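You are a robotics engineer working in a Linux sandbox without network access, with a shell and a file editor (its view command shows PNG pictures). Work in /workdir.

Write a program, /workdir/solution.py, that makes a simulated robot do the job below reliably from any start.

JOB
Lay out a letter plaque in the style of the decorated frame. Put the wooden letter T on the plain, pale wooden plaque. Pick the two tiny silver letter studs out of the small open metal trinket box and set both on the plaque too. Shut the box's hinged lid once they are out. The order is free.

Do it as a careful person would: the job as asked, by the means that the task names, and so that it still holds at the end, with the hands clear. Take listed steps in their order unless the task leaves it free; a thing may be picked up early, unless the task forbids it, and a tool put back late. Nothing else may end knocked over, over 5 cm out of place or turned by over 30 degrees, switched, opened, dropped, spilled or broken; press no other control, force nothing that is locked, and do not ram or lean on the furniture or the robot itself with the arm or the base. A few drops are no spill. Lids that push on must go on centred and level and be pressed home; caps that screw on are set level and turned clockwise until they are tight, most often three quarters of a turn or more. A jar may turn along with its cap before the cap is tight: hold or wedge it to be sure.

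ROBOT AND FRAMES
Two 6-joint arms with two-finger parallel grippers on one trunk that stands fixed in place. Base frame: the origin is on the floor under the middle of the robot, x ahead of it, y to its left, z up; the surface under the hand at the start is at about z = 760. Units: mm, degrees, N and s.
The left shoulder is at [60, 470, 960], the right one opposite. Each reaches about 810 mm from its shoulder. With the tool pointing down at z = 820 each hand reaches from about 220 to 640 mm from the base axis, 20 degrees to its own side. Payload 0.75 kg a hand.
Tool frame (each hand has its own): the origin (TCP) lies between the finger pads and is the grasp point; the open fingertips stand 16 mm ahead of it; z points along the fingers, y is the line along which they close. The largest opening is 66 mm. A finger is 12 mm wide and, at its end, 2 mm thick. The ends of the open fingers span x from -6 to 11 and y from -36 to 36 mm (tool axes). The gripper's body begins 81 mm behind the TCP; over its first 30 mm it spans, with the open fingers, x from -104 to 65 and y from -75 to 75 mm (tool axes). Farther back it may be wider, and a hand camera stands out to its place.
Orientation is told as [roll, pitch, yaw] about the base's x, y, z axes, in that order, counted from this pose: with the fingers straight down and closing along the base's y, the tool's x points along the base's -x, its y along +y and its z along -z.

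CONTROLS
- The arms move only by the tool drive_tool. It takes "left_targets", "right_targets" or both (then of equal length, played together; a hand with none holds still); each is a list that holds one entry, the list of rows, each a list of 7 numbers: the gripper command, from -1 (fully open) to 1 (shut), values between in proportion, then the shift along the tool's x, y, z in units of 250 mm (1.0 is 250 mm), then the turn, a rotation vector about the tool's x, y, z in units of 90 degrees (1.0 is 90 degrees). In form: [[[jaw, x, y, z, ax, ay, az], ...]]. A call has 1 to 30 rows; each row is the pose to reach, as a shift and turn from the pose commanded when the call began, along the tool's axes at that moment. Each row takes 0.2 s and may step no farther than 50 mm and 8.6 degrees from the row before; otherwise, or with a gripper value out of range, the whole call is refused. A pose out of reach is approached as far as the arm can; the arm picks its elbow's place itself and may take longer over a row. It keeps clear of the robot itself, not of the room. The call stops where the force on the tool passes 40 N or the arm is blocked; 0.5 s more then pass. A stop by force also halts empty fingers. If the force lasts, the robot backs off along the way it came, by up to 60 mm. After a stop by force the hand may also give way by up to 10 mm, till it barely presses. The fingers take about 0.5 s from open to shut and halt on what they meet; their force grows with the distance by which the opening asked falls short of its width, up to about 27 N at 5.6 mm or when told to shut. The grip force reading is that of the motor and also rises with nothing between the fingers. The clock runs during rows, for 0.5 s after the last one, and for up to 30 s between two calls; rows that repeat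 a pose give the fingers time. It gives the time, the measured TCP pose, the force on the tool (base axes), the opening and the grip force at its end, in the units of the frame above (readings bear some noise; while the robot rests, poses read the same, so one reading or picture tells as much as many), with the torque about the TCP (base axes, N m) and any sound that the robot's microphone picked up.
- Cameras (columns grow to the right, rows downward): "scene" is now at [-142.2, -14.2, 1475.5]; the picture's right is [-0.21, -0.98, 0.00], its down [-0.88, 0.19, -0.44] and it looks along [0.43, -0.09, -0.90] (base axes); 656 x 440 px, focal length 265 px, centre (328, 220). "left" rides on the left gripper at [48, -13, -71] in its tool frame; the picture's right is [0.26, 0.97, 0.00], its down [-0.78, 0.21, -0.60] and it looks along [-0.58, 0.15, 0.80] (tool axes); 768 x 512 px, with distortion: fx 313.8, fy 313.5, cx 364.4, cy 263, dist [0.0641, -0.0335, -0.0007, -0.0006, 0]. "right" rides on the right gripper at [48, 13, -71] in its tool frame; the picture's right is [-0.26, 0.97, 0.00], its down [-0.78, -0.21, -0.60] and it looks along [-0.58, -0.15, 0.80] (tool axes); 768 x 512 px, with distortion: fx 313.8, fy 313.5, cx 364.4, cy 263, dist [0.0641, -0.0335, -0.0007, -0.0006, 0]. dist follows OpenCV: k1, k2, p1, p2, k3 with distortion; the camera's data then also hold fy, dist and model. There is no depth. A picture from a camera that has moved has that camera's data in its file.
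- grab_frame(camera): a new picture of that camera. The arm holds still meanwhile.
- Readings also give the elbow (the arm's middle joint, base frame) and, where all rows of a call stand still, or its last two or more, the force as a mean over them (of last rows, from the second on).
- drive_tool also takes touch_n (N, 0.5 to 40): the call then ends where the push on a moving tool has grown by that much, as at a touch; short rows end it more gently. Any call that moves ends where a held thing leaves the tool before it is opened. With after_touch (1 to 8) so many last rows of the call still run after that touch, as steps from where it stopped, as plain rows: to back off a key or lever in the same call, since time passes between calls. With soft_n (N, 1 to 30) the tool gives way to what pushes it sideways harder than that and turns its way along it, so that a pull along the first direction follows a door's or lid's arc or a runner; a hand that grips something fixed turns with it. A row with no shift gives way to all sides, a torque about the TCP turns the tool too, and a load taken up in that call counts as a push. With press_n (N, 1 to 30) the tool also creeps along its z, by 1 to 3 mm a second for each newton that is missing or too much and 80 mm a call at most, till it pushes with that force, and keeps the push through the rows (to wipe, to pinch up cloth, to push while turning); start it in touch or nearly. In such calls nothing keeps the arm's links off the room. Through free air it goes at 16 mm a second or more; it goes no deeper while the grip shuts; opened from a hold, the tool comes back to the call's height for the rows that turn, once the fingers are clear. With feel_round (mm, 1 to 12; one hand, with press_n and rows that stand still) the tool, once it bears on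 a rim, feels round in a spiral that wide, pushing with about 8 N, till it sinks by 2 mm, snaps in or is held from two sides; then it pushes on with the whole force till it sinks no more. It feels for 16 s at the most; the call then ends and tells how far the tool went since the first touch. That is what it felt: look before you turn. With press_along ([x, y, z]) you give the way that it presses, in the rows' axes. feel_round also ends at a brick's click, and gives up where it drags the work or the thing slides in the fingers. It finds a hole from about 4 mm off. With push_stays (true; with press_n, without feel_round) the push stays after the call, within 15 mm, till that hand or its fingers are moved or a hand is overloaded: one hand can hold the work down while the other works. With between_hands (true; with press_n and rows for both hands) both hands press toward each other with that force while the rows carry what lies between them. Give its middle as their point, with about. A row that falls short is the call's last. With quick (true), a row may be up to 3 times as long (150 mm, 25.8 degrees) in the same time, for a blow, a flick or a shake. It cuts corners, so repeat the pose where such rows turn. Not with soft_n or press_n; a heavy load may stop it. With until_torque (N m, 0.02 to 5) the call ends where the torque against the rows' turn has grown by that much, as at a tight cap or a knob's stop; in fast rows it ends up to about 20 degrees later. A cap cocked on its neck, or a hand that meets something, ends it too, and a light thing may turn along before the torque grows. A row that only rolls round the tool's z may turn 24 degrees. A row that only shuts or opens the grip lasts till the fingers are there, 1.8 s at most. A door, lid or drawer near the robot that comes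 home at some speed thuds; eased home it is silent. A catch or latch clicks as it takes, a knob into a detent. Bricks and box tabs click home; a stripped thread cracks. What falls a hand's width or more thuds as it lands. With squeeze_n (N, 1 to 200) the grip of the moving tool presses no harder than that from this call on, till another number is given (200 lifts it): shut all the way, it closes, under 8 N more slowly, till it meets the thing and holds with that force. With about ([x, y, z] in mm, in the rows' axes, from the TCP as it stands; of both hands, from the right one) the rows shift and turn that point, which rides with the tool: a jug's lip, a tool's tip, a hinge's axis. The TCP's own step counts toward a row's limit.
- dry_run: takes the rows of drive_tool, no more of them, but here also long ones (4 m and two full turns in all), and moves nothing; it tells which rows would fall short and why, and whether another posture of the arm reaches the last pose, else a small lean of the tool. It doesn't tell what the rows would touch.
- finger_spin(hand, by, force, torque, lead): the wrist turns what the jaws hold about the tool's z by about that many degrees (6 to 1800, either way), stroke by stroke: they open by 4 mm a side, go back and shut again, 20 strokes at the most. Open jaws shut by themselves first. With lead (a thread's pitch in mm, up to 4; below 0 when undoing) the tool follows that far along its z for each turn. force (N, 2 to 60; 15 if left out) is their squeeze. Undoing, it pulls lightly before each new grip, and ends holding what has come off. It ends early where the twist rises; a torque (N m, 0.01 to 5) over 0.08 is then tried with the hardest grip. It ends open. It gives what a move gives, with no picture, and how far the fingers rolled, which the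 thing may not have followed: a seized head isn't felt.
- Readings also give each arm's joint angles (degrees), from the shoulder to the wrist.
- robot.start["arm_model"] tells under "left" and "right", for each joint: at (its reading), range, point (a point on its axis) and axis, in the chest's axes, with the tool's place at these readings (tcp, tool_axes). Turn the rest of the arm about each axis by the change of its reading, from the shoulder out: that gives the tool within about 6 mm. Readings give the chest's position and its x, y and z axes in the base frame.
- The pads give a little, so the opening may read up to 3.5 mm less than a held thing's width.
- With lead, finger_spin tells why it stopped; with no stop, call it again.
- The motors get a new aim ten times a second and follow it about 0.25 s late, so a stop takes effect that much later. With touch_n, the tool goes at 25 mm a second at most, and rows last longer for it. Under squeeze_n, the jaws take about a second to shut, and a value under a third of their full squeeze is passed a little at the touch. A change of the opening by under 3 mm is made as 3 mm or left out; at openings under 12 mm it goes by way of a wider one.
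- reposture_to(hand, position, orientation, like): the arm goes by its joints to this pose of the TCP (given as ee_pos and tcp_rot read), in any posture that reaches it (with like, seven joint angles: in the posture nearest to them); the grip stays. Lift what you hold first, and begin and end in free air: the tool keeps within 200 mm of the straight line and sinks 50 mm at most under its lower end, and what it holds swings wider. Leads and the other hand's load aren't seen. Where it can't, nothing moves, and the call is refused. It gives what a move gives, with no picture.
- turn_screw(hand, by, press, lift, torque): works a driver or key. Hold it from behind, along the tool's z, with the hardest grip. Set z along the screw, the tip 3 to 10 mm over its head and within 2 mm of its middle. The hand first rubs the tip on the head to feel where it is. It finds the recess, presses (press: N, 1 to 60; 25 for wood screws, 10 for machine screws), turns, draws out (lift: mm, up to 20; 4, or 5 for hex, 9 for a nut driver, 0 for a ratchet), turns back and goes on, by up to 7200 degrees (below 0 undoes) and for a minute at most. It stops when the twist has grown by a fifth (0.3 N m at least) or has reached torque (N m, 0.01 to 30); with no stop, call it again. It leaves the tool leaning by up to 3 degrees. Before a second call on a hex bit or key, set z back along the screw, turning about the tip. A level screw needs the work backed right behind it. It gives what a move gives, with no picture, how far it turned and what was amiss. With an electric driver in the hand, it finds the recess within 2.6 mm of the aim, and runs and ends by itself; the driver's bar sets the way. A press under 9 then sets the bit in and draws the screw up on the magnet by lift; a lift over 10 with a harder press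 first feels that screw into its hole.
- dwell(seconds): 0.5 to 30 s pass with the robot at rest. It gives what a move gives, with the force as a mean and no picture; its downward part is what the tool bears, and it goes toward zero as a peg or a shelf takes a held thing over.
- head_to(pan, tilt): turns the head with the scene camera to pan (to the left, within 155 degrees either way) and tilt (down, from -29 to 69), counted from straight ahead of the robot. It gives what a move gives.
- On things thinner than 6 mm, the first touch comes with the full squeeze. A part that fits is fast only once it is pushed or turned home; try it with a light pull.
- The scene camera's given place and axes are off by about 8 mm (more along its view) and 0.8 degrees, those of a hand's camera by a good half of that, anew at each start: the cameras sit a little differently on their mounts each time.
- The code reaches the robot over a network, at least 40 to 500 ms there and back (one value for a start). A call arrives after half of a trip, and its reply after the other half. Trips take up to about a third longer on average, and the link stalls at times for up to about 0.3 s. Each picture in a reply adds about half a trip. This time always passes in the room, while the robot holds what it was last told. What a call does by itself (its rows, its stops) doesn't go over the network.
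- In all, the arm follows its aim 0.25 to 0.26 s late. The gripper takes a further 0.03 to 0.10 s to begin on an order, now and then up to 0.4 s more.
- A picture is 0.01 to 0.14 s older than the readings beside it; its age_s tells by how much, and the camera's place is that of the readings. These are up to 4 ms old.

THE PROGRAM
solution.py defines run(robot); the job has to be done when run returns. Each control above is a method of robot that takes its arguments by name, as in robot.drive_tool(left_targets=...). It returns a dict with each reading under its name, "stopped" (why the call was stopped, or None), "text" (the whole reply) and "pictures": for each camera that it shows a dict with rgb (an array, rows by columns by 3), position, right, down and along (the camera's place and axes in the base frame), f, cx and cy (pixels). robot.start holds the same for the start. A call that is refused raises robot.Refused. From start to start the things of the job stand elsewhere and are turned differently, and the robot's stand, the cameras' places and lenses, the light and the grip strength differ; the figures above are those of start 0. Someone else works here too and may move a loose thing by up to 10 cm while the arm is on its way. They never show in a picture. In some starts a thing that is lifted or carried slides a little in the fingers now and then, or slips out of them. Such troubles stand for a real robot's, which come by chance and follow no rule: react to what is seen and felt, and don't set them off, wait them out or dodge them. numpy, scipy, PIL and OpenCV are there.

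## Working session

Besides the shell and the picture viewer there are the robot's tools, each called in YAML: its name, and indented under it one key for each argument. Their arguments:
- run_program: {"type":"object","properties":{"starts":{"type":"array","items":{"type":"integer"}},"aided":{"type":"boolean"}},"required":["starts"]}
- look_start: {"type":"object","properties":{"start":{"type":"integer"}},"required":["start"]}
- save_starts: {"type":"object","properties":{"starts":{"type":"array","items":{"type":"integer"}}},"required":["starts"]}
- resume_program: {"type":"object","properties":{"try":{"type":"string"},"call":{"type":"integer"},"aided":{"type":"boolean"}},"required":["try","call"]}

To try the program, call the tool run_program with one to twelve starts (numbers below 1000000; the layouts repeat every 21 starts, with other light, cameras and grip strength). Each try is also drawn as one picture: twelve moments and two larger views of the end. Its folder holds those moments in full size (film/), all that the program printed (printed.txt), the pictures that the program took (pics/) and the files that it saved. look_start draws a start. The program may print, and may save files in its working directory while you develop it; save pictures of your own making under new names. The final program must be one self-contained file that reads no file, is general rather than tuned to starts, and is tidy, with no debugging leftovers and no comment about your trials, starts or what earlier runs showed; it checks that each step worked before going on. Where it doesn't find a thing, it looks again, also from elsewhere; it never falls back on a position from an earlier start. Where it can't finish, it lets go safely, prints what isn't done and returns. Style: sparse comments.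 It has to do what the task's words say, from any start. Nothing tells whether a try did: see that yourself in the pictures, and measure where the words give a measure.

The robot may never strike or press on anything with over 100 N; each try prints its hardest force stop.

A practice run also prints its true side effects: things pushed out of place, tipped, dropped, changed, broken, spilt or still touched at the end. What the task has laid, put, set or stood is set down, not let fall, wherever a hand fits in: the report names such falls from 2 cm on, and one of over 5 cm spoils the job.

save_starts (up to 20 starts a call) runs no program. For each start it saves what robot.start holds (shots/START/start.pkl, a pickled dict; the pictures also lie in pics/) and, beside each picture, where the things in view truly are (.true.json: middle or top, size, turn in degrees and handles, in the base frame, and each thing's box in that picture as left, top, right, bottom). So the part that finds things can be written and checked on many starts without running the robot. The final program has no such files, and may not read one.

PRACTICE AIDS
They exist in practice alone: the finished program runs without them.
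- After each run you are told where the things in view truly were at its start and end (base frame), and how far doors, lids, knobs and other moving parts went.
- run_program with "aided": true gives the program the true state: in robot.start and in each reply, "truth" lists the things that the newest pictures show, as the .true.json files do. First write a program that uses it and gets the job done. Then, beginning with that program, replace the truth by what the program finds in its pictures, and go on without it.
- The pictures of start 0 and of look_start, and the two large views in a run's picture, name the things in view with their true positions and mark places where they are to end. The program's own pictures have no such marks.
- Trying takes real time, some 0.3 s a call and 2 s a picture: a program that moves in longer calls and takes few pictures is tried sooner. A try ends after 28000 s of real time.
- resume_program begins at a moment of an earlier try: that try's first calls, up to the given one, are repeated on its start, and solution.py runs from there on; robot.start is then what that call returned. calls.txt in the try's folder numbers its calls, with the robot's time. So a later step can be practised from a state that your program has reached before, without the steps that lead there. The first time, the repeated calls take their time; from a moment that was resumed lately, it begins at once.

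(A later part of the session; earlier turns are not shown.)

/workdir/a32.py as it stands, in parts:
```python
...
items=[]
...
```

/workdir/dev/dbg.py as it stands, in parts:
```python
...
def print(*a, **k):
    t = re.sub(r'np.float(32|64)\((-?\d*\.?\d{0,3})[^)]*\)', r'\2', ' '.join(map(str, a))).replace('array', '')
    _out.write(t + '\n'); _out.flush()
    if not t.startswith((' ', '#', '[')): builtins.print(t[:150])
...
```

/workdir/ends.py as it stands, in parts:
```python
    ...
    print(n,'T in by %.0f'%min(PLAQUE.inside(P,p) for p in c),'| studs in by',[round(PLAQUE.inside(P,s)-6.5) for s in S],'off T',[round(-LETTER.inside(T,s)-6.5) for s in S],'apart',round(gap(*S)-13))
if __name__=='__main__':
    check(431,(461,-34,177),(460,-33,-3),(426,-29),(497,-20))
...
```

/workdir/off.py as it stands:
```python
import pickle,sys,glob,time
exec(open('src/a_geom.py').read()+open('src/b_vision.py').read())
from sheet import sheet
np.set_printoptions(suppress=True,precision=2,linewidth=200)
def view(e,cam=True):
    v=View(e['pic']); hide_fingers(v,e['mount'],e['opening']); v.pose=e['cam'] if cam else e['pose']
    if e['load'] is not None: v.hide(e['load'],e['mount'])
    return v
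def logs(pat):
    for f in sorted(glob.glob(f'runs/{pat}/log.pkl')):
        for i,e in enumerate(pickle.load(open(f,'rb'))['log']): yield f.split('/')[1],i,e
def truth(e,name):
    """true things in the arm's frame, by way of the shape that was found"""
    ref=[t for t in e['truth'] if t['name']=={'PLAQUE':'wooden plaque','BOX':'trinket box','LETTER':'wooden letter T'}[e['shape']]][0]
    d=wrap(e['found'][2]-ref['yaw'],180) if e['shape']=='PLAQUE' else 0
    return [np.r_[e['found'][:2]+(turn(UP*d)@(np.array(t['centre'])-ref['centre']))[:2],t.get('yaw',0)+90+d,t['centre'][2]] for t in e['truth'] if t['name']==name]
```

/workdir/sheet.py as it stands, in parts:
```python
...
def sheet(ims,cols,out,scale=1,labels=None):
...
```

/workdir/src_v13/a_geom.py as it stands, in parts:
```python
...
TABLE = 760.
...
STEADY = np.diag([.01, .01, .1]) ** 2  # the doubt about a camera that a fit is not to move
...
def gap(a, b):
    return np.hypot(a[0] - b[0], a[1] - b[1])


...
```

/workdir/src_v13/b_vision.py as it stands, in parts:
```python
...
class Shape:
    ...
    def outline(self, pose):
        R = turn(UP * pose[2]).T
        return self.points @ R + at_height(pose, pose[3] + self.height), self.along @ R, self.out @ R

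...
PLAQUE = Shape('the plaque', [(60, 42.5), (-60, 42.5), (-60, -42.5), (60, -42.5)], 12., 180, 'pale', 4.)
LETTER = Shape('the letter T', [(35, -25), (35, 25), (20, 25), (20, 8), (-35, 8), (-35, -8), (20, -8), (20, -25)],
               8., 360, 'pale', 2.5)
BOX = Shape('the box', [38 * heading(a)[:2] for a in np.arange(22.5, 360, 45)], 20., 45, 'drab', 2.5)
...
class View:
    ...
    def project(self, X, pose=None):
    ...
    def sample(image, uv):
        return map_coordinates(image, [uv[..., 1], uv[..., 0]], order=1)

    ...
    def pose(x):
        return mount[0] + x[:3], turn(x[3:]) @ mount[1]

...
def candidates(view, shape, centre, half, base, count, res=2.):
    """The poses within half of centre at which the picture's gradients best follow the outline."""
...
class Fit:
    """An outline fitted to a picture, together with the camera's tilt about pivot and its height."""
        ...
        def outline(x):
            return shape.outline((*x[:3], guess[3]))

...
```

View /workdir/v/s.png

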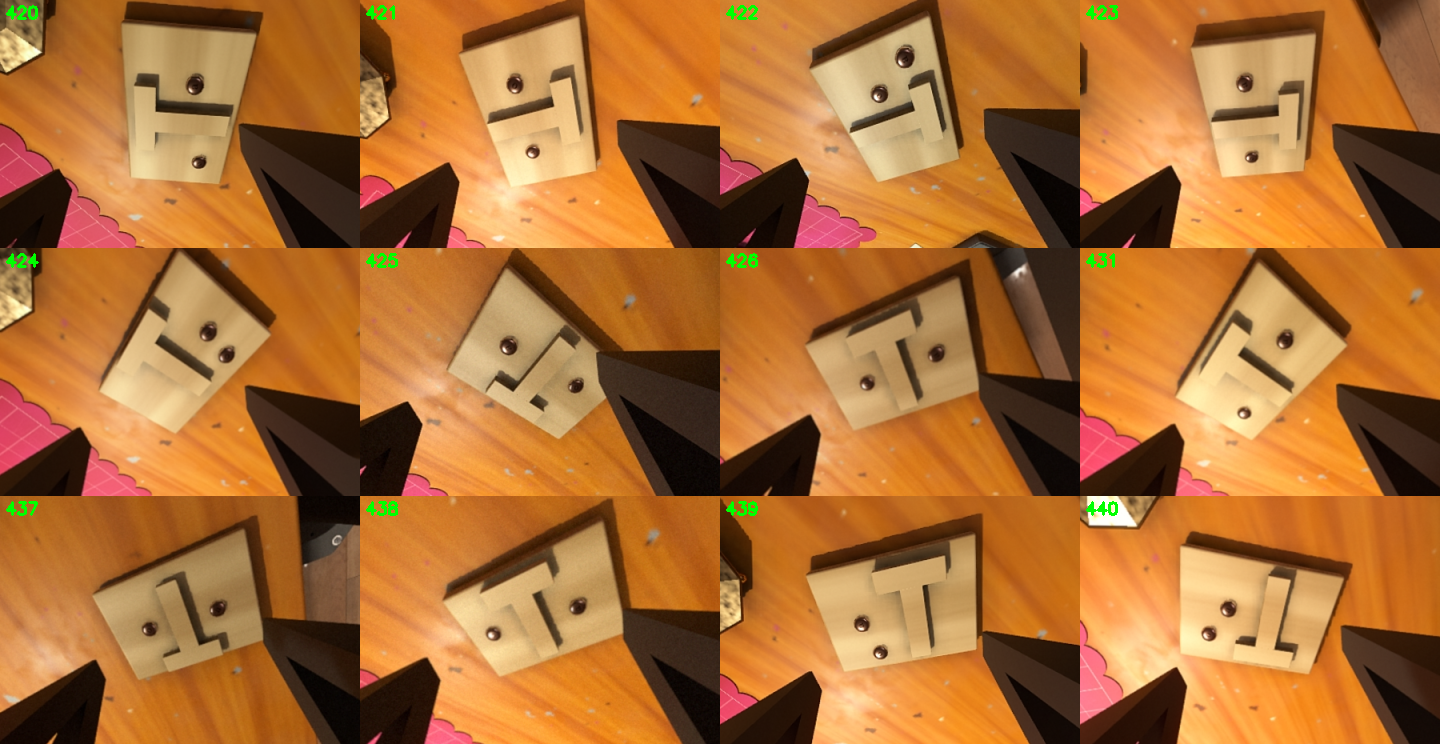

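run_program:
  starts: [427,428,429,430,432,433,434,435,436]

```text
start 427: the program ran to its end; ended at 266 s after 159 calls; force stops 0; side effects: none; picture: runs/025_start427/film.png
truly, at the start (base frame, mm): wooden letter T middle [307.0, 165.0, 764.0], turned 141.0 degrees; wooden plaque middle [384.0, 27.0, 766.0], turned 109.0 degrees; letter stud middle [386.0, -86.0, 771.0], turned -90.0 degrees; letter stud middle [378.0, -111.0, 771.0], turned -90.0 degrees; trinket box lid middle [409.0, -55.0, 816.0], turned to 105.0 degrees (shut 0.0, open 105.0); hole press lever middle [516.0, -360.0, 895.0], turned to -0.0 degrees (shut 0.0, open 30.0); trinket box middle [390.0, -100.0, 770.0], turned -90.0 degrees; chipboard scrap middle [490.0, -151.0, 761.0], turned -65.0 degrees; chipboard scrap middle [482.0, -280.0, 761.0], turned -20.0 degrees; chipboard scrap middle [551.0, 289.0, 761.0], turned -105.0 degrees; pink craft mat middle [608.0, 50.0, 761.0], turned -103.0 degrees; hole press pin middle [565.0, -360.0, 830.0], slid to -0.0 (shut 0.0, open 22.0); self-adhesive rose middle [570.0, -230.0, 766.0], turned -16.0 degrees; waxed backing card middle [580.0, -208.0, 760.0], turned -98.0 degrees; self-adhesive rose middle [590.0, -185.0, 766.0], turned -53.0 degrees; hole press middle [552.0, -360.0, 810.0], turned -90.0 degrees
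truly, at the end (base frame, mm): wooden letter T middle [382.0, 28.0, 776.0], turned 110.0 degrees; wooden plaque middle [383.0, 26.0, 766.0], turned 109.0 degrees; letter stud middle [367.0, 66.0, 774.0], turned -137.0 degrees; letter stud middle [389.0, 78.0, 774.0], turned -133.0 degrees; trinket box lid middle [401.0, -99.0, 783.0], turned to -0.0 degrees (shut 0.0, open 105.0); hole press lever middle [516.0, -360.0, 895.0], turned to -0.0 degrees (shut 0.0, open 30.0); embosser crank middle [493.0, -640.0, 872.0], turned to 0.0 degrees (shut 0.0, open 720.0); rubber stamp middle [500.0, 490.0, 774.0], turned -90.0 degrees; hole press pin middle [565.0, -360.0, 830.0], slid to -0.0 (shut 0.0, open 22.0); ink pad middle [540.0, 380.0, 768.0], turned -90.0 degrees; chipboard scrap middle [482.0, -280.0, 761.0], turned -20.0 degrees; hole press middle [552.0, -360.0, 810.0], turned -90.0 degrees; rubber stamp middle [555.0, 490.0, 774.0], turned -85.0 degrees; right desk drawer middle [381.0, -500.0, 653.0], slid to 0.0 (shut 0.0, open 320.0); embosser bed middle [575.0, -578.0, 798.0], slid to 0.0 (shut 0.0, open 120.0); chipboard scrap middle [551.0, 289.0, 761.0], turned -105.0 degrees
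truly, parts that move: trinket box lid turns from 0 (shut) to 105 (open) degrees: 105 at the start, -0 to 105 on the way, -0 at the end; hole press lever turns from 0 (shut) to 30 (open) degrees: -0 at the start, -0 to -0 on the way, -0 at the end; hole press pin slides from 0 (shut) to 22 (open) mm: -0 at the start, -0 to -0 on the way, -0 at the end; embosser crank turns from 0 (shut) to 720 (open) degrees: 0 at the start, 0 to 0 on the way, 0 at the end; embosser bed slides from 0 (shut) to 120 (open) mm: 0 at the start, 0 to 0 on the way, 0 at the end; embosser roller turns from 0 (shut) to 360 (open) degrees: -0 at the start, -0 to -0 on the way, -0 at the end; left desk drawer slides from 0 (shut) to 320 (open) mm: 0 at the start, 0 to 0 on the way, 0 at the end; roller yoke slides from 0 (shut) to 3 (open) mm: -0 at the start, -0 to -0 on the way, -0 at the end
Done.

start 428: the program ran to its end; ended at 321 s after 165 calls; force stops 0; side effects: none; picture: runs/025_start428/film.png
truly, at the start (base frame, mm): wooden letter T middle [476.0, 221.0, 764.0], turned -82.0 degrees; wooden plaque middle [444.0, 57.0, 766.0], turned -134.0 degrees; letter stud middle [478.0, -111.0, 771.0], turned -90.0 degrees; trinket box lid middle [509.0, -55.0, 816.0], turned to 105.0 degrees (shut 0.0, open 105.0); trinket box middle [490.0, -100.0, 770.0], turned -90.0 degrees; hole press lever middle [616.0, -360.0, 895.0], turned to -0.0 degrees (shut 0.0, open 30.0); chipboard scrap middle [590.0, -151.0, 761.0], turned -65.0 degrees; chipboard scrap middle [582.0, -280.0, 761.0], turned -20.0 degrees; hole press pin middle [665.0, -360.0, 830.0], slid to -0.0 (shut 0.0, open 22.0); self-adhesive rose middle [670.0, -230.0, 766.0], turned -16.0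 degrees; waxed backing card middle [680.0, -208.0, 760.0], turned -98.0 degrees; self-adhesive rose middle [690.0, -185.0, 766.0], turned -53.0 degrees; hole press middle [652.0, -360.0, 810.0], turned -90.0 degrees; middle desk drawer middle [481.0, 50.0, 653.0], slid to 0.0 (shut 0.0, open 320.0)
truly, at the end (base frame, mm): wooden letter T middle [442.0, 59.0, 776.0], turned -135.0 degrees; wooden plaque middle [443.0, 59.0, 766.0], turned -135.0 degrees; letter stud middle [419.0, 45.0, 774.0], turned -115.0 degrees; letter stud middle [422.0, 20.0, 774.0], turned -80.0 degrees; trinket box lid middle [491.0, -99.0, 783.0], turned to -0.0 degrees (shut 0.0, open 105.0); hole press lever middle [616.0, -360.0, 895.0], turned to -0.0 degrees (shut 0.0, open 30.0); embosser crank middle [593.0, -640.0, 872.0], turned to 0.0 degrees (shut 0.0, open 720.0); rubber stamp middle [600.0, 490.0, 774.0], turned -90.0 degrees; right desk drawer middle [481.0, -500.0, 653.0], slid to 0.0 (shut 0.0, open 320.0); chipboard scrap middle [582.0, -280.0, 761.0], turned -20.0 degrees; ink pad middle [640.0, 380.0, 768.0], turned -90.0 degrees; hole press pin middle [665.0, -360.0, 830.0], slid to -0.0 (shut 0.0, open 22.0)
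truly, parts that move: trinket box lid turns from 0 (shut) to 105 (open) degrees: 105 at the start, -0 to 105 on the way, -0 at the end; hole press lever turns from 0 (shut) to 30 (open) degrees: -0 at the start, -0 to -0 on the way, -0 at the end; hole press pin slides from 0 (shut) to 22 (open) mm: -0 at the start, -0 to -0 on the way, -0 at the end; middle desk drawer slides from 0 (shut) to 320 (open) mm: 0 at the start, 0 to 0 on the way, 0 at the end; embosser crank turns from 0 (shut) to 720 (open) degrees: 0 at the start, 0 to 0 on the way, 0 at the end; right desk drawer slides from 0 (shut) to 320 (open) mm: 0 at the start, 0 to 0 on the way, 0 at the end; left desk drawer slides from 0 (shut) to 320 (open) mm: 0 at the start, 0 to 0 on the way, 0 at the end
Setback: the box is not where it was
Done.

start 429: the program ran to its end; ended at 265 s after 152 calls; force stops 0; side effects: none; picture: runs/025_start429/film.png
truly, at the start (base frame, mm): wooden letter T middle [325.0, 200.0, 764.0], turned 140.0 degrees; wooden plaque middle [435.0, 57.0, 766.0], turned 1.0 degrees; letter stud middle [436.0, -136.0, 771.0], turned -90.0 degrees; letter stud middle [428.0, -161.0, 771.0], turned -90.0 degrees; trinket box lid middle [459.0, -105.0, 816.0], turned to 105.0 degrees (shut 0.0, open 105.0); trinket box middle [440.0, -150.0, 770.0], turned -90.0 degrees; hole press lever middle [566.0, -410.0, 895.0], turned to -0.0 degrees (shut 0.0, open 30.0); chipboard scrap middle [540.0, -201.0, 761.0], turned -65.0 degrees; chipboard scrap middle [532.0, -330.0, 761.0], turned -20.0 degrees; middle desk drawer middle [431.0, 0.0, 653.0], slid to 0.0 (shut 0.0, open 320.0); chipboard scrap middle [601.0, 239.0, 761.0], turned -105.0 degrees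; self-adhesive rose middle [620.0, -280.0, 766.0], turned -16.0 degrees; hole press pin middle [615.0, -410.0, 830.0], slid to -0.0 (shut 0.0, open 22.0); waxed backing card middle [630.0, -258.0, 760.0], turned -98.0 degrees; self-adhesive rose middle [640.0, -235.0, 766.0], turned -53.0 degrees; pink craft mat middle [658.0, 0.0, 761.0], turned -103.0 degrees
truly, at the end (base frame, mm): wooden letter T middle [431.0, 60.0, 776.0], turned -179.0 degrees; wooden plaque middle [432.0, 58.0, 766.0], turned 1.0 degrees; letter stud middle [393.0, 54.0, 774.0], turned -143.0 degrees; trinket box lid middle [449.0, -150.0, 783.0], turned to -0.0 degrees (shut 0.0, open 105.0); hole press lever middle [566.0, -410.0, 895.0], turned to -0.0 degrees (shut 0.0, open 30.0); rubber stamp middle [550.0, 440.0, 774.0], turned -90.0 degrees; chipboard scrap middle [532.0, -330.0, 761.0], turned -20.0 degrees; hole press pin middle [615.0, -410.0, 830.0], slid to -0.0 (shut 0.0, open 22.0); ink pad middle [590.0, 330.0, 768.0], turned -90.0 degrees; trinket box middle [449.0, -150.0, 770.0], turned -92.0 degrees; rubber stamp middle [605.0, 440.0, 774.0], turned -85.0 degrees; hole press middle [602.0, -410.0, 810.0], turned -90.0 degrees; embosser crank middle [543.0, -690.0, 872.0], turned to 0.0 degrees (shut 0.0, open 720.0); left desk drawer middle [432.0, 550.0, 653.0], slid to 0.0 (shut 0.0, open 320.0); chipboard scrap middle [540.0, -201.0, 761.0], turned -65.0 degrees; right desk drawer middle [431.0, -550.0, 653.0], slid to 0.0 (shut 0.0, open 320.0)
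truly, parts that move: trinket box lid turns from 0 (shut) to 105 (open) degrees: 105 at the start, -0 to 105 on the way, -0 at the end; hole press lever turns from 0 (shut) to 30 (open) degrees: -0 at the start, -0 to -0 on the way, -0 at the end; middle desk drawer slides from 0 (shut) to 320 (open) mm: 0 at the start, 0 to 0 on the way, 0 at the end; hole press pin slides from 0 (shut) to 22 (open) mm: -0 at the start, -0 to -0 on the way, -0 at the end; embosser crank turns from 0 (shut) to 720 (open) degrees: 0 at the start, 0 to 0 on the way, 0 at the end; right desk drawer slides from 0 (shut) to 320 (open) mm: 0 at the start, 0 to 0 on the way, 0 at the end; left desk drawer slides from 0 (shut) to 320 (open) mm: 0 at the start, 0 to 0 on the way, 0 at the end; pencil box lid turns from 0 (shut) to 100 (open) degrees: -0 at the start, -0 to -0 on the way, -0 at the end
Setback: it slipped out of the fingers
Done.

start 430: the program ran to its end; ended at 1060 s after 474 calls; force stops 0; side effects: none; picture: runs/025_start430/film.png
truly, at the start (base frame, mm): wooden letter T middle [369.0, 159.0, 764.0], turned -75.0 degrees; wooden plaque middle [326.0, 40.0, 766.0], turned 32.0 degrees; letter stud middle [386.0, -86.0, 771.0], turned -90.0 degrees; letter stud middle [378.0, -111.0, 771.0], turned -90.0 degrees; trinket box lid middle [409.0, -55.0, 816.0], turned to 105.0 degrees (shut 0.0, open 105.0); trinket box middle [390.0, -100.0, 770.0], turned -90.0 degrees; chipboard scrap middle [490.0, -151.0, 761.0], turned -65.0 degrees; hole press lever middle [516.0, -360.0, 895.0], turned to -0.0 degrees (shut 0.0, open 30.0); chipboard scrap middle [482.0, -280.0, 761.0], turned -20.0 degrees; self-adhesive rose middle [570.0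, -230.0, 766.0], turned -16.0 degrees; waxed backing card middle [580.0, -208.0, 760.0], turned -98.0 degrees; self-adhesive rose middle [590.0, -185.0, 766.0], turned -53.0 degrees; hole press pin middle [565.0, -360.0, 830.0], slid to -0.0 (shut 0.0, open 22.0); hole press middle [552.0, -360.0, 810.0], turned -90.0 degrees; sequin pot lid middle [643.0, 2.0, 778.0], turned -90.0 degrees; sequin pot middle [643.0, 2.0, 769.0], turned -90.0 degrees
truly, at the end (base frame, mm): wooden letter T middle [328.0, 36.0, 776.0], turned -148.0 degrees; wooden plaque middle [327.0, 38.0, 766.0], turned 32.0 degrees; letter stud middle [298.0, 28.0, 774.0], turned -135.0 degrees; letter stud middle [351.0, 59.0, 774.0], turned -55.0 degrees; trinket box lid middle [395.0, -101.0, 783.0], turned to -0.0 degrees (shut 0.0, open 105.0); hole press lever middle [516.0, -360.0, 895.0], turned to -0.0 degrees (shut 0.0, open 30.0); embosser crank middle [493.0, -640.0, 872.0], turned to 0.0 degrees (shut 0.0, open 720.0); rubber stamp middle [500.0, 490.0, 774.0], turned -90.0 degrees; hole press pin middle [565.0, -360.0, 830.0], slid to -0.0 (shut 0.0, open 22.0); ink pad middle [540.0, 380.0, 768.0], turned -90.0 degrees; chipboard scrap middle [482.0, -280.0, 761.0], turned -20.0 degrees; hole press middle [552.0, -360.0, 810.0], turned -90.0 degrees; rubber stamp middle [555.0, 490.0, 774.0], turned -85.0 degrees; chipboard scrap middle [551.0, 289.0, 761.0], turned -105.0 degrees; embosser bed middle [575.0, -578.0, 798.0], slid to 0.0 (shut 0.0, open 120.0); right desk drawer middle [381.0, -500.0, 653.0], slid to 0.0 (shut 0.0, open 320.0)
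truly, parts that move: trinket box lid turns from 0 (shut) to 105 (open) degrees: 105 at the start, -0 to 105 on the way, -0 at the end; hole press lever turns from 0 (shut) to 30 (open) degrees: -0 at the start, -0 to -0 on the way, -0 at the end; hole press pin slides from 0 (shut) to 22 (open) mm: -0 at the start, -0 to -0 on the way, -0 at the end; embosser crank turns from 0 (shut) to 720 (open) degrees: 0 at the start, 0 to 0 on the way, 0 at the end; embosser bed slides from 0 (shut) to 120 (open) mm: 0 at the start, 0 to 0 on the way, 0 at the end; embosser roller turns from 0 (shut) to 360 (open) degrees: -0 at the start, -0 to -0 on the way, -0 at the end; left desk drawer slides from 0 (shut) to 320 (open) mm: 0 at the start, 0 to 0 on the way, 0 at the end; middle desk drawer slides from 0 (shut) to 320 (open) mm: 0 at the start, 0 to 0 on the way, 0 at the end
Setback: the letter T is not where it was
Setback: it slipped out of the fingers
Setback: a stud was not found
Setback: a stud was not found
Setback: a stud was not found
Setback: a stud was not found
Setback: a stud was not found
Setback: a stud was not found
Done.

start 432: the program ran to its end; ended at 292 s after 160 calls; force stops 0; side effects: none; picture: runs/025_start432/film.png
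truly, at the start (base frame, mm): wooden letter T middle [491.0, 198.0, 764.0], turned 162.0 degrees; wooden plaque middle [349.0, 147.0, 766.0], turned 99.0 degrees; letter stud middle [436.0, -86.0, 771.0], turned -90.0 degrees; letter stud middle [428.0, -111.0, 771.0], turned -90.0 degrees; trinket box lid middle [459.0, -55.0, 816.0], turned to 105.0 degrees (shut 0.0, open 105.0); trinket box middle [440.0, -100.0, 770.0], turned -90.0 degrees; chipboard scrap middle [540.0, -151.0, 761.0], turned -65.0 degrees; hole press lever middle [566.0, -360.0, 895.0], turned to -0.0 degrees (shut 0.0, open 30.0); chipboard scrap middle [532.0, -280.0, 761.0], turned -20.0 degrees; self-adhesive rose middle [620.0, -230.0, 766.0], turned -16.0 degrees; middle desk drawer middle [431.0, 50.0, 653.0], slid to 0.0 (shut 0.0, open 320.0); chipboard scrap middle [601.0, 289.0, 761.0], turned -105.0 degrees; waxed backing card middle [630.0, -208.0, 760.0], turned -98.0 degrees; self-adhesive rose middle [640.0, -185.0, 766.0], turned -53.0 degrees; hole press pin middle [615.0, -360.0, 830.0], slid to -0.0 (shut 0.0, open 22.0); ink pad middle [590.0, 380.0, 768.0], turned -90.0 degrees
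truly, at the end (base frame, mm): wooden letter T middle [346.0, 152.0, 776.0], turned 99.0 degrees; wooden plaque middle [348.0, 152.0, 766.0], turned 99.0 degrees; letter stud middle [356.0, 122.0, 774.0], turned -107.0 degrees; letter stud middle [331.0, 109.0, 774.0], turned -41.0 degrees; trinket box lid middle [448.0, -100.0, 783.0], turned to -0.0 degrees (shut 0.0, open 105.0); hole press lever middle [566.0, -360.0, 895.0], turned to -0.0 degrees (shut 0.0, open 30.0); embosser crank middle [543.0, -640.0, 872.0], turned to 0.0 degrees (shut 0.0, open 720.0); rubber stamp middle [550.0, 490.0, 774.0], turned -90.0 degrees; hole press pin middle [615.0, -360.0, 830.0], slid to -0.0 (shut 0.0, open 22.0); chipboard scrap middle [532.0, -280.0, 761.0], turned -20.0 degrees; ink pad middle [590.0, 380.0, 768.0], turned -90.0 degrees; right desk drawer middle [431.0, -500.0, 653.0], slid to 0.0 (shut 0.0, open 320.0); hole press middle [602.0, -360.0, 810.0], turned -90.0 degrees; rubber stamp middle [605.0, 490.0, 774.0], turned -85.0 degrees; embosser bed middle [625.0, -578.0, 798.0], slid to 0.0 (shut 0.0, open 120.0); trinket box middle [448.0, -100.0, 770.0], turned -89.0 degrees
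truly, parts that move: trinket box lid turns from 0 (shut) to 105 (open) degrees: 105 at the start, -0 to 105 on the way, -0 at the end; hole press lever turns from 0 (shut) to 30 (open) degrees: -0 at the start, -0 to -0 on the way, -0 at the end; middle desk drawer slides from 0 (shut) to 320 (open) mm: 0 at the start, 0 to 0 on the way, 0 at the end; hole press pin slides from 0 (shut) to 22 (open) mm: -0 at the start, -0 to -0 on the way, -0 at the end; right desk drawer slides from 0 (shut) to 320 (open) mm: 0 at the start, 0 to 0 on the way, 0 at the end; embosser bed slides from 0 (shut) to 120 (open) mm: 0 at the start, 0 to 0 on the way, 0 at the end; left desk drawer slides from 0 (shut) to 320 (open) mm: 0 at the start, 0 to 0 on the way, 0 at the end; embosser crank turns from 0 (shut) to 720 (open) degrees: 0 at the start, 0 to 0 on the way, 0 at the end
Done.

start 433: the program ran to its end; ended at 289 s after 163 calls; force stops 0; side effects: none; picture: runs/025_start433/film.png
truly, at the start (base frame, mm): wooden letter T middle [412.0, 191.0, 764.0], turned 36.0 degrees; wooden plaque middle [359.0, 27.0, 766.0], turned 58.0 degrees; letter stud middle [386.0, -86.0, 771.0], turned -90.0 degrees; letter stud middle [378.0, -111.0, 771.0], turned -90.0 degrees; trinket box lid middle [409.0, -55.0, 816.0], turned to 105.0 degrees (shut 0.0, open 105.0); trinket box middle [390.0, -100.0, 770.0], turned -90.0 degrees; chipboard scrap middle [490.0, -151.0, 761.0], turned -65.0 degrees; hole press lever middle [516.0, -360.0, 895.0], turned to -0.0 degrees (shut 0.0, open 30.0); chipboard scrap middle [482.0, -280.0, 761.0], turned -20.0 degrees; self-adhesive rose middle [570.0, -230.0, 766.0], turned -16.0 degrees; waxed backing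 card middle [580.0, -208.0, 760.0], turned -98.0 degrees; self-adhesive rose middle [590.0, -185.0, 766.0], turned -53.0 degrees; pink craft mat middle [608.0, 50.0, 761.0], turned -103.0 degrees; sequin pot lid middle [643.0, 2.0, 778.0], turned -90.0 degrees; hole press middle [552.0, -360.0, 810.0], turned -90.0 degrees; decorated letter frame middle [722.0, 47.0, 830.0], turned -84.0 degrees
truly, at the end (base frame, mm): wooden letter T middle [359.0, 31.0, 776.0], turned 58.0 degrees; wooden plaque middle [360.0, 30.0, 766.0], turned 58.0 degrees; letter stud middle [345.0, 5.0, 774.0], turned -139.0 degrees; letter stud middle [377.0, 64.0, 774.0], turned -103.0 degrees; trinket box lid middle [396.0, -99.0, 783.0], turned to -0.0 degrees (shut 0.0, open 105.0); hole press lever middle [516.0, -360.0, 895.0], turned to -0.0 degrees (shut 0.0, open 30.0); embosser crank middle [493.0, -640.0, 872.0], turned to 0.0 degrees (shut 0.0, open 720.0); rubber stamp middle [500.0, 490.0, 774.0], turned -90.0 degrees; hole press pin middle [565.0, -360.0, 830.0], slid to -0.0 (shut 0.0, open 22.0); ink pad middle [540.0, 380.0, 768.0], turned -90.0 degrees; chipboard scrap middle [482.0, -280.0, 761.0], turned -20.0 degrees; hole press middle [552.0, -360.0, 810.0], turned -90.0 degrees; rubber stamp middle [555.0, 490.0, 774.0], turned -85.0 degrees; embosser bed middle [575.0, -578.0, 798.0], slid to 0.0 (shut 0.0, open 120.0); right desk drawer middle [381.0, -500.0, 653.0], slid to 0.0 (shut 0.0, open 320.0); roller yoke middle [575.0, -640.0, 842.0], slid to -0.0 (shut 0.0, open 3.0)
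truly, parts that move: trinket box lid turns from 0 (shut) to 105 (open) degrees: 105 at the start, -0 to 105 on the way, -0 at the end; hole press lever turns from 0 (shut) to 30 (open) degrees: -0 at the start, -0 to -0 on the way, -0 at the end; embosser crank turns from 0 (shut) to 720 (open) degrees: 0 at the start, 0 to 0 on the way, 0 at the end; embosser bed slides from 0 (shut) to 120 (open) mm: 0 at the start, 0 to 0 on the way, 0 at the end; embosser roller turns from 0 (shut) to 360 (open) degrees: -0 at the start, -0 to -0 on the way, -0 at the end; left desk drawer slides from 0 (shut) to 320 (open) mm: 0 at the start, 0 to 0 on the way, 0 at the end; hole press pin slides from 0 (shut) to 22 (open) mm: -0 at the start, -0 to -0 on the way, -0 at the end; roller yoke slides from 0 (shut) to 3 (open) mm: -0 at the start, -0 to -0 on the way, -0 at the end
Done.

start 434: the program ran to its end; ended at 291 s after 155 calls; force stops 0; side effects: none; picture: runs/025_start434/film.png
truly, at the start (base frame, mm): wooden letter T middle [327.0, 164.0, 764.0], turned 68.0 degrees; wooden plaque middle [368.0, -52.0, 766.0], turned 0.0 degrees; letter stud middle [436.0, -136.0, 771.0], turned -90.0 degrees; letter stud middle [428.0, -161.0, 771.0], turned -90.0 degrees; trinket box lid middle [459.0, -105.0, 816.0], turned to 105.0 degrees (shut 0.0, open 105.0); trinket box middle [440.0, -150.0, 770.0], turned -90.0 degrees; hole press lever middle [566.0, -410.0, 895.0], turned to -0.0 degrees (shut 0.0, open 30.0); chipboard scrap middle [540.0, -201.0, 761.0], turned -65.0 degrees; chipboard scrap middle [532.0, -330.0, 761.0], turned -20.0 degrees; hole press pin middle [615.0, -410.0, 830.0], slid to -0.0 (shut 0.0, open 22.0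); self-adhesive rose middle [620.0, -280.0, 766.0], turned -16.0 degrees; waxed backing card middle [630.0, -258.0, 760.0], turned -98.0 degrees; self-adhesive rose middle [640.0, -235.0, 766.0], turned -53.0 degrees; middle desk drawer middle [431.0, 0.0, 653.0], slid to 0.0 (shut 0.0, open 320.0); hole press middle [602.0, -410.0, 810.0], turned -90.0 degrees; chipboard scrap middle [601.0, 239.0, 761.0], turned -105.0 degrees
truly, at the end (base frame, mm): wooden letter T middle [364.0, -48.0, 776.0], turned -1.0 degrees; wooden plaque middle [361.0, -46.0, 766.0], turned 0.0 degrees; letter stud middle [328.0, -50.0, 774.0], turned -139.0 degrees; letter stud middle [395.0, -54.0, 774.0], turned -109.0 degrees; trinket box lid middle [446.0, -152.0, 783.0], turned to -0.0 degrees (shut 0.0, open 105.0); hole press lever middle [566.0, -410.0, 895.0], turned to -0.0 degrees (shut 0.0, open 30.0); rubber stamp middle [550.0, 440.0, 774.0], turned -90.0 degrees; chipboard scrap middle [532.0, -330.0, 761.0], turned -20.0 degrees; hole press pin middle [615.0, -410.0, 830.0], slid to -0.0 (shut 0.0, open 22.0); ink pad middle [590.0, 330.0, 768.0], turned -90.0 degrees; embosser crank middle [543.0, -690.0, 872.0], turned to 0.0 degrees (shut 0.0, open 720.0); hole press middle [602.0, -410.0, 810.0], turned -90.0 degrees; trinket box middle [446.0, -152.0, 770.0], turned -91.0 degrees; rubber stamp middle [605.0, 440.0, 774.0], turned -85.0 degrees; right desk drawer middle [431.0, -550.0, 653.0], slid to 0.0 (shut 0.0, open 320.0); chipboard scrap middle [540.0, -201.0, 761.0], turned -65.0 degrees
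truly, parts that move: trinket box lid turns from 0 (shut) to 105 (open) degrees: 105 at the start, -0 to 105 on the way, -0 at the end; hole press lever turns from 0 (shut) to 30 (open) degrees: -0 at the start, -0 to -0 on the way, -0 at the end; hole press pin slides from 0 (shut) to 22 (open) mm: -0 at the start, -0 to -0 on the way, -0 at the end; middle desk drawer slides from 0 (shut) to 320 (open) mm: 0 at the start, 0 to 0 on the way, 0 at the end; embosser crank turns from 0 (shut) to 720 (open) degrees: 0 at the start, 0 to 0 on the way, 0 at the end; left desk drawer slides from 0 (shut) to 320 (open) mm: 0 at the start, 0 to 0 on the way, 0 at the end; right desk drawer slides from 0 (shut) to 320 (open) mm: 0 at the start, 0 to 0 on the way, 0 at the end
Done.

start 435: the program ran to its end; ended at 33 s after 23 calls; force stops 0; side effects: none; picture: runs/025_start435/film.png
truly, at the start (base frame, mm): wooden letter T middle [378.0, 199.0, 764.0], turned -63.0 degrees; wooden plaque middle [294.0, -77.0, 766.0], turned 116.0 degrees; letter stud middle [386.0, -186.0, 771.0], turned -90.0 degrees; letter stud middle [378.0, -211.0, 771.0], turned -90.0 degrees; trinket box lid middle [409.0, -155.0, 816.0], turned to 105.0 degrees (shut 0.0, open 105.0); hole press lever middle [516.0, -460.0, 895.0], turned to -0.0 degrees (shut 0.0, open 30.0); trinket box middle [390.0, -200.0, 770.0], turned -90.0 degrees; chipboard scrap middle [490.0, -251.0, 761.0], turned -65.0 degrees; chipboard scrap middle [482.0, -380.0, 761.0], turned -20.0 degrees; self-adhesive rose middle [570.0, -330.0, 766.0], turned -16.0 degrees; waxed backing card middle [580.0, -308.0, 760.0], turned -98.0 degrees; self-adhesive rose middle [590.0, -285.0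, 766.0], turned -53.0 degrees; hole press middle [552.0, -460.0, 810.0], turned -90.0 degrees; pink craft mat middle [608.0, -50.0, 761.0], turned -103.0 degrees; chipboard scrap middle [551.0, 189.0, 761.0], turned -105.0 degrees; sequin pot lid middle [643.0, -98.0, 778.0], turned -90.0 degrees
truly, at the end (base frame, mm): wooden letter T middle [378.0, 199.0, 764.0], turned -63.0 degrees; wooden plaque middle [294.0, -77.0, 766.0], turned 116.0 degrees; letter stud middle [386.0, -186.0, 771.0], turned -90.0 degrees; letter stud middle [378.0, -211.0, 771.0], turned -90.0 degrees; trinket box lid middle [409.0, -155.0, 816.0], turned to 105.0 degrees (shut 0.0, open 105.0); hole press lever middle [516.0, -460.0, 895.0], turned to -0.0 degrees (shut 0.0, open 30.0); rubber stamp middle [500.0, 390.0, 774.0], turned -90.0 degrees; chipboard scrap middle [482.0, -380.0, 761.0], turned -20.0 degrees; hole press pin middle [565.0, -460.0, 830.0], slid to -0.0 (shut 0.0, open 22.0); trinket box middle [390.0, -200.0, 770.0], turned -90.0 degrees; rubber stamp middle [555.0, 390.0, 774.0], turned -85.0 degrees; hole press middle [552.0, -460.0, 810.0], turned -90.0 degrees; chipboard scrap middle [490.0, -251.0, 761.0], turned -65.0 degrees; ink pad middle [540.0, 280.0, 768.0], turned -90.0 degrees; self-adhesive rose middle [570.0, -330.0, 766.0], turned -16.0 degrees; sanding block middle [510.0, 650.0, 775.0], turned 0.0 degrees
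truly, parts that move: trinket box lid turns from 0 (shut) to 105 (open) degrees: 105 at the start, 105 to 105 on the way, 105 at the end; hole press lever turns from 0 (shut) to 30 (open) degrees: -0 at the start, -0 to -0 on the way, -0 at the end; embosser crank turns from 0 (shut) to 720 (open) degrees: 0 at the start, 0 to 0 on the way, 0 at the end; hole press pin slides from 0 (shut) to 22 (open) mm: -0 at the start, -0 to -0 on the way, -0 at the end
Setback: a pose is out of reach
Setback: a pose is out of reach
Setback: a pose is out of reach
Not done: the letter T is not on the plaque; the studs are not both on the plaque; the lid is not shut

start 436: the program ran to its end; ended at 299 s after 155 calls; force stops 0; side effects: none; picture: runs/025_start436/film.png
truly, at the start (base frame, mm): wooden letter T middle [449.0, 250.0, 764.0], turned -37.0 degrees; wooden plaque middle [406.0, 15.0, 766.0], turned 166.0 degrees; letter stud middle [436.0, -86.0, 771.0], turned -90.0 degrees; letter stud middle [428.0, -111.0, 771.0], turned -90.0 degrees; trinket box lid middle [459.0, -55.0, 816.0], turned to 105.0 degrees (shut 0.0, open 105.0); trinket box middle [440.0, -100.0, 770.0], turned -90.0 degrees; hole press lever middle [566.0, -360.0, 895.0], turned to -0.0 degrees (shut 0.0, open 30.0); chipboard scrap middle [540.0, -151.0, 761.0], turned -65.0 degrees; chipboard scrap middle [532.0, -280.0, 761.0], turned -20.0 degrees; hole press pin middle [615.0, -360.0, 830.0], slid to -0.0 (shut 0.0, open 22.0); self-adhesive rose middle [620.0, -230.0, 766.0], turned -16.0 degrees; waxed backing card middle [630.0, -208.0, 760.0], turned -98.0 degrees; middle desk drawer middle [431.0, 50.0, 653.0], slid to 0.0 (shut 0.0, open 320.0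); self-adhesive rose middle [640.0, -185.0, 766.0], turned -53.0 degrees; hole press middle [602.0, -360.0, 810.0], turned -90.0 degrees; chipboard scrap middle [601.0, 289.0, 761.0], turned -105.0 degrees
truly, at the end (base frame, mm): wooden letter T middle [404.0, 15.0, 776.0], turned -14.0 degrees; wooden plaque middle [402.0, 18.0, 766.0], turned 166.0 degrees; letter stud middle [370.0, 21.0, 774.0], turned -107.0 degrees; letter stud middle [354.0, 0.0, 774.0], turned -78.0 degrees; trinket box lid middle [447.0, -100.0, 783.0], turned to -0.0 degrees (shut 0.0, open 105.0); hole press lever middle [566.0, -360.0, 895.0], turned to -0.0 degrees (shut 0.0, open 30.0); embosser crank middle [543.0, -640.0, 872.0], turned to 0.0 degrees (shut 0.0, open 720.0); rubber stamp middle [550.0, 490.0, 774.0], turned -90.0 degrees; hole press pin middle [615.0, -360.0, 830.0], slid to -0.0 (shut 0.0, open 22.0); ink pad middle [590.0, 380.0, 768.0], turned -90.0 degrees; chipboard scrap middle [532.0, -280.0, 761.0], turned -20.0 degrees; right desk drawer middle [431.0, -500.0, 653.0], slid to 0.0 (shut 0.0, open 320.0); hole press middle [602.0, -360.0, 810.0], turned -90.0 degrees; rubber stamp middle [605.0, 490.0, 774.0], turned -85.0 degrees; embosser bed middle [625.0, -578.0, 798.0], slid to 0.0 (shut 0.0, open 120.0); chipboard scrap middle [601.0, 289.0, 761.0], turned -105.0 degrees
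truly, parts that move: trinket box lid turns from 0 (shut) to 105 (open) degrees: 105 at the start, -0 to 105 on the way, -0 at the end; hole press lever turns from 0 (shut) to 30 (open) degrees: -0 at the start, -0 to -0 on the way, -0 at the end; hole press pin slides from 0 (shut) to 22 (open) mm: -0 at the start, -0 to -0 on the way, -0 at the end; middle desk drawer slides from 0 (shut) to 320 (open) mm: 0 at the start, 0 to 0 on the way, 0 at the end; embosser crank turns from 0 (shut) to 720 (open) degrees: 0 at the start, 0 to 0 on the way, 0 at the end; right desk drawer slides from 0 (shut) to 320 (open) mm: 0 at the start, 0 to 0 on the way, 0 at the end; embosser bed slides from 0 (shut) to 120 (open) mm: 0 at the start, 0 to 0 on the way, 0 at the end; roller yoke slides from 0 (shut) to 3 (open) mm: -0 at the start, -0 to -0 on the way, -0 at the end
Done.
```

```bash
cd /workdir
cat runs/025_start435/calls.txt | tr '\n' ';'; ls runs/025_start435/pics | grep png | tr '\n' ' '; cat > a35.py <<'P'
exec(open('off.py').read())
import json
def load(f):
    J=json.load(open(f.replace('.png','.json'))); J=dict(J.get('camera',J)); J['rgb']=cv2.imread(f)[...,::-1]; return J
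if __name__=='__main__':
    F=sorted(glob.glob('runs/025_start435/pics/*_scene.png'))[1:]
    ims=[]
    for f in F[:4]:
        v=View(load(f)); im=v.rgb.astype(np.uint8)[...,::-1].copy()
        for sh,col in ((PLAQUE,(255,0,0)),(LETTER,(0,255,0)),(BOX,(255,255,0))):
            for k,g in enumerate(candidates(v,sh,(400,0),400,TABLE,3,2.5)):
                fit=Fit(v,sh,g,v.pose[0],STEADY,(3,2,2)); print(f[-13:],sh.name,k,g[:3],fit.pose[:3],round(fit.match,2),round(fit.seen,2))
                u=v.project(sh.outline(fit.pose)[0]); cv2.polylines(im,[u.round().astype(np.int32)],True,col,1); cv2.putText(im,str(k),tuple(u[0].astype(int).tolist()),0,.5,col,1)
        ims.append(im)
    sheet(ims[2:3],1,'v/s.png',2)
P
python a35.py | tail -18
```

```text
1 1.9 s drive_tool;2 8.7 s drive_tool;3 9.8 s drive_tool;4 11.2 s drive_tool;5 14.5 s drive_tool;6 15.9 s head_to;7 16.2 s grab_frame;8 18.2 s head_to;9 18.4 s grab_frame;10 19.9 s head_to;11 20.2 s grab_frame;12 22.0 s head_to;13 22.3 s grab_frame;14 24.3 s head_to;15 24.5 s grab_frame;16 26.0 s head_to;17 26.2 s grab_frame;18 28.1 s head_to;19 28.4 s grab_frame;20 30.3 s head_to;21 30.6 s grab_frame;22 32.1 s head_to;23 32.3 s grab_frame;000_left.png 000_right.png 000_scene.png 009_scene.png 011_scene.png 013_scene.png 015_scene.png 017_scene.png 019_scene.png 021_scene.png 023_scene.png 025_scene.png 013_scene.png the plaque 0 [675.  282.5  82.5] [676.04 285.62  85.42] 0.77 1.0
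013_scene.png the plaque 1 [297.5 -75.  112.5] [298.87 -76.01 115.4 ] 1.0 1.0
013_scene.png the plaque 2 [545.  287.5   0. ] [549.48 288.76  -1.57] 0.5 1.0
013_scene.png the letter T 0 [385. 200.  30.] [385.54 200.81  27.03] 1.0 1.0
013_scene.png the letter T 1 [705.   22.5 277.5] [706.62  23.31 285.43] 0.69 1.0
013_scene.png the letter T 2 [ 650. -215.  255.] [ 649.35 -216.63  254.57] 0.76 1.0
013_scene.png the box 0 [ 392.5 -197.5   22.5] [ 391.02 -197.52   30.13] 0.84 1.0
013_scene.png the box 1 [ 570. -285.   15.] [ 570.65 -283.44   17.89] 0.68 1.0
013_scene.png the box 2 [662.5 257.5  15. ] [661.57 257.96   6.87] 0.43 1.0
015_scene.png the plaque 0 [675.  282.5  82.5] [676.05 285.62  85.41] 0.77 1.0
015_scene.png the plaque 1 [297.5 -75.  112.5] [298.88 -75.98 115.44] 1.0 1.0
015_scene.png the plaque 2 [545. 290.   0.] [549.45 288.69  -1.63] 0.5 1.0
015_scene.png the letter T 0 [385. 200.  30.] [385.54 200.8   27.  ] 1.0 1.0
015_scene.png the letter T 1 [705.   22.5 277.5] [706.44  23.26 285.09] 0.69 1.0
015_scene.png the letter T 2 [ 650. -215.  255.] [ 649.61 -216.69  253.64] 0.75 1.0
015_scene.png the box 0 [ 392.5 -197.5   22.5] [ 390.69 -197.26   30.53] 0.84 1.0
015_scene.png the box 1 [ 570. -285.   15.] [ 570.72 -283.36   16.67] 0.67 1.0
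015_scene.png the box 2 [662.5 257.5  22.5] [661.5  257.39  24.43] 0.45 1.0
```

View /workdir/v/s.png

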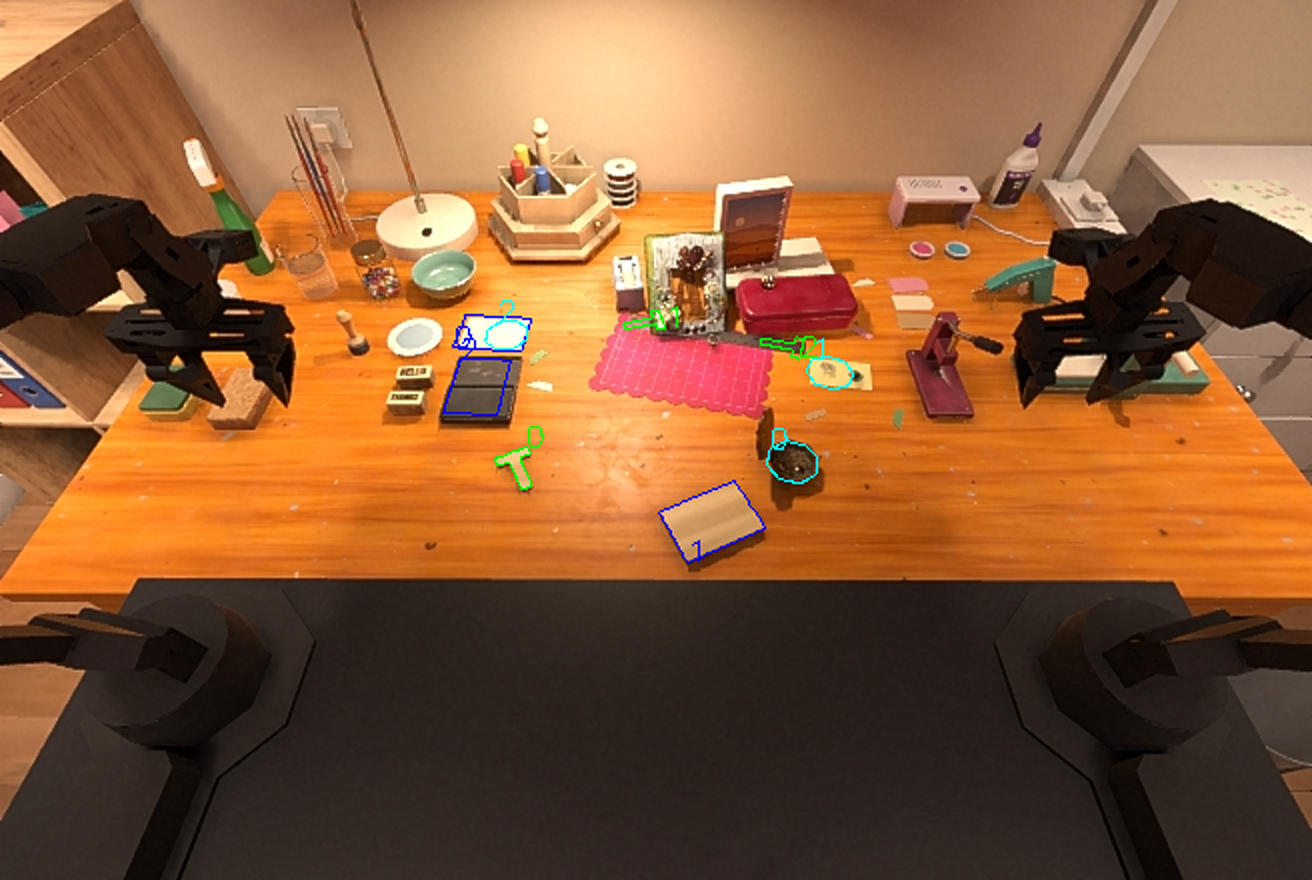

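```bash
cd /workdir && ls shots/0 shots/0/pics | tr '\n' ' '; cat > a36.py <<'P'
exec(open('a35.py').read().split("if __name__")[0])
import re
from multiprocessing import Pool
cv2.setNumThreads(1)
NAMES={'wooden plaque':PLAQUE,'wooden letter T':LETTER,'trinket box':BOX}
def layout(n):
    out={}
    for m in (n%21,n%21+21):
        for f in glob.glob(f'shots/{m}/**/*.true.json',recursive=True):
            J=json.load(open(f)); J=J if isinstance(J,list) else [v for v in J.values() if isinstance(v,list)][0]
            for t in J:
                if t['name'] in NAMES: out[t['name']]=np.array(t['centre'])
    return out
def job(d):
    n=int(re.search(r'start(\d+)',d).group(1)); T=layout(n)
    F=sorted(glob.glob(d+'/pics/*_scene.png'))
    if len(F)<2: return None
    v=View(load(F[1])); res={}
    if abs(v.pose[1][2,2]+np.sin(np.radians(52)))>.03: return None
    for name,sh in NAMES.items():
        rows=[]
        for k,g in enumerate(candidates(v,sh,(400,0),400,TABLE,8,2.5)):
            f=Fit(v,sh,g,v.pose[0],STEADY,(3,2,2))
            X,_,out=sh.outline(f.pose); ins=np.median([v.sample(v.rgb[...,c],v.project(X-(4 if sh is LETTER else 10)*out)) for c in range(3)],1)
            outs=np.median([v.sample(v.rgb[...,c],v.project(X+8*out)) for c in range(3)],1)
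            rows.append((k,gap(f.pose,T[name])<25,f.match,f.seen,*f.pose[:2],*ins,*outs))
        res[name]=np.array(rows,float)
    return d,res
if __name__=='__main__':
    D=[d for d in sorted(glob.glob('runs/0*')) if d[5:8]>='012']
    seen={}
    for d in D: seen.setdefault(d.split('_')[1],d)
    with Pool(2) as p: R=[r for r in p.map(job,list(seen.values())) if r]
    pickle.dump(R,open('v/a36.pkl','wb'))
    print(len(R))
    for name in NAMES:
        rk=[int(np.argmax(r[name][:,1])) if r[name][:,1].any() else 9 for d,r in R]
        tm=np.array([r[name][r[name][:,1]>0,2].max(initial=0) for d,r in R]); fm=np.array([r[name][r[name][:,1]==0,2].max() for d,r in R])
        print(name,'coarse rank',np.bincount(rk),'true match min',np.sort(tm)[:4],'false max',np.sort(fm)[-4:],'margin',np.sort(tm-fm)[:5])
P
time python a36.py
```

```text
shots/0: pics start.pkl  shots/0/pics: 000_left.json 000_left.png 000_left.true.json 000_right.json 000_right.png 000_right.true.json 000_scene.json 000_scene.png 000_scene.true.json 52
wooden plaque coarse rank [48  1  0  1  1  0  0  0  0  1] true match min [0.   0.71 0.71 0.97] false max [0.89 0.95 1.   1.  ] margin [-1.   -0.29 -0.25  0.11  0.16]
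wooden letter T coarse rank [49  0  0  0  0  0  0  0  0  3] true match min [0.   0.   0.   0.98] false max [0.89 1.   1.   1.  ] margin [-1.   -1.   -1.    0.11  0.15]
trinket box coarse rank [47  0  2  0  0  0  0  0  0  3] true match min [0.   0.   0.   0.57] false max [0.79 0.79 0.8  0.92] margin [-0.92 -0.77 -0.71 -0.16 -0.14]
real	0m25.285s
user	0m46.484s
sys	0m0.127s
```

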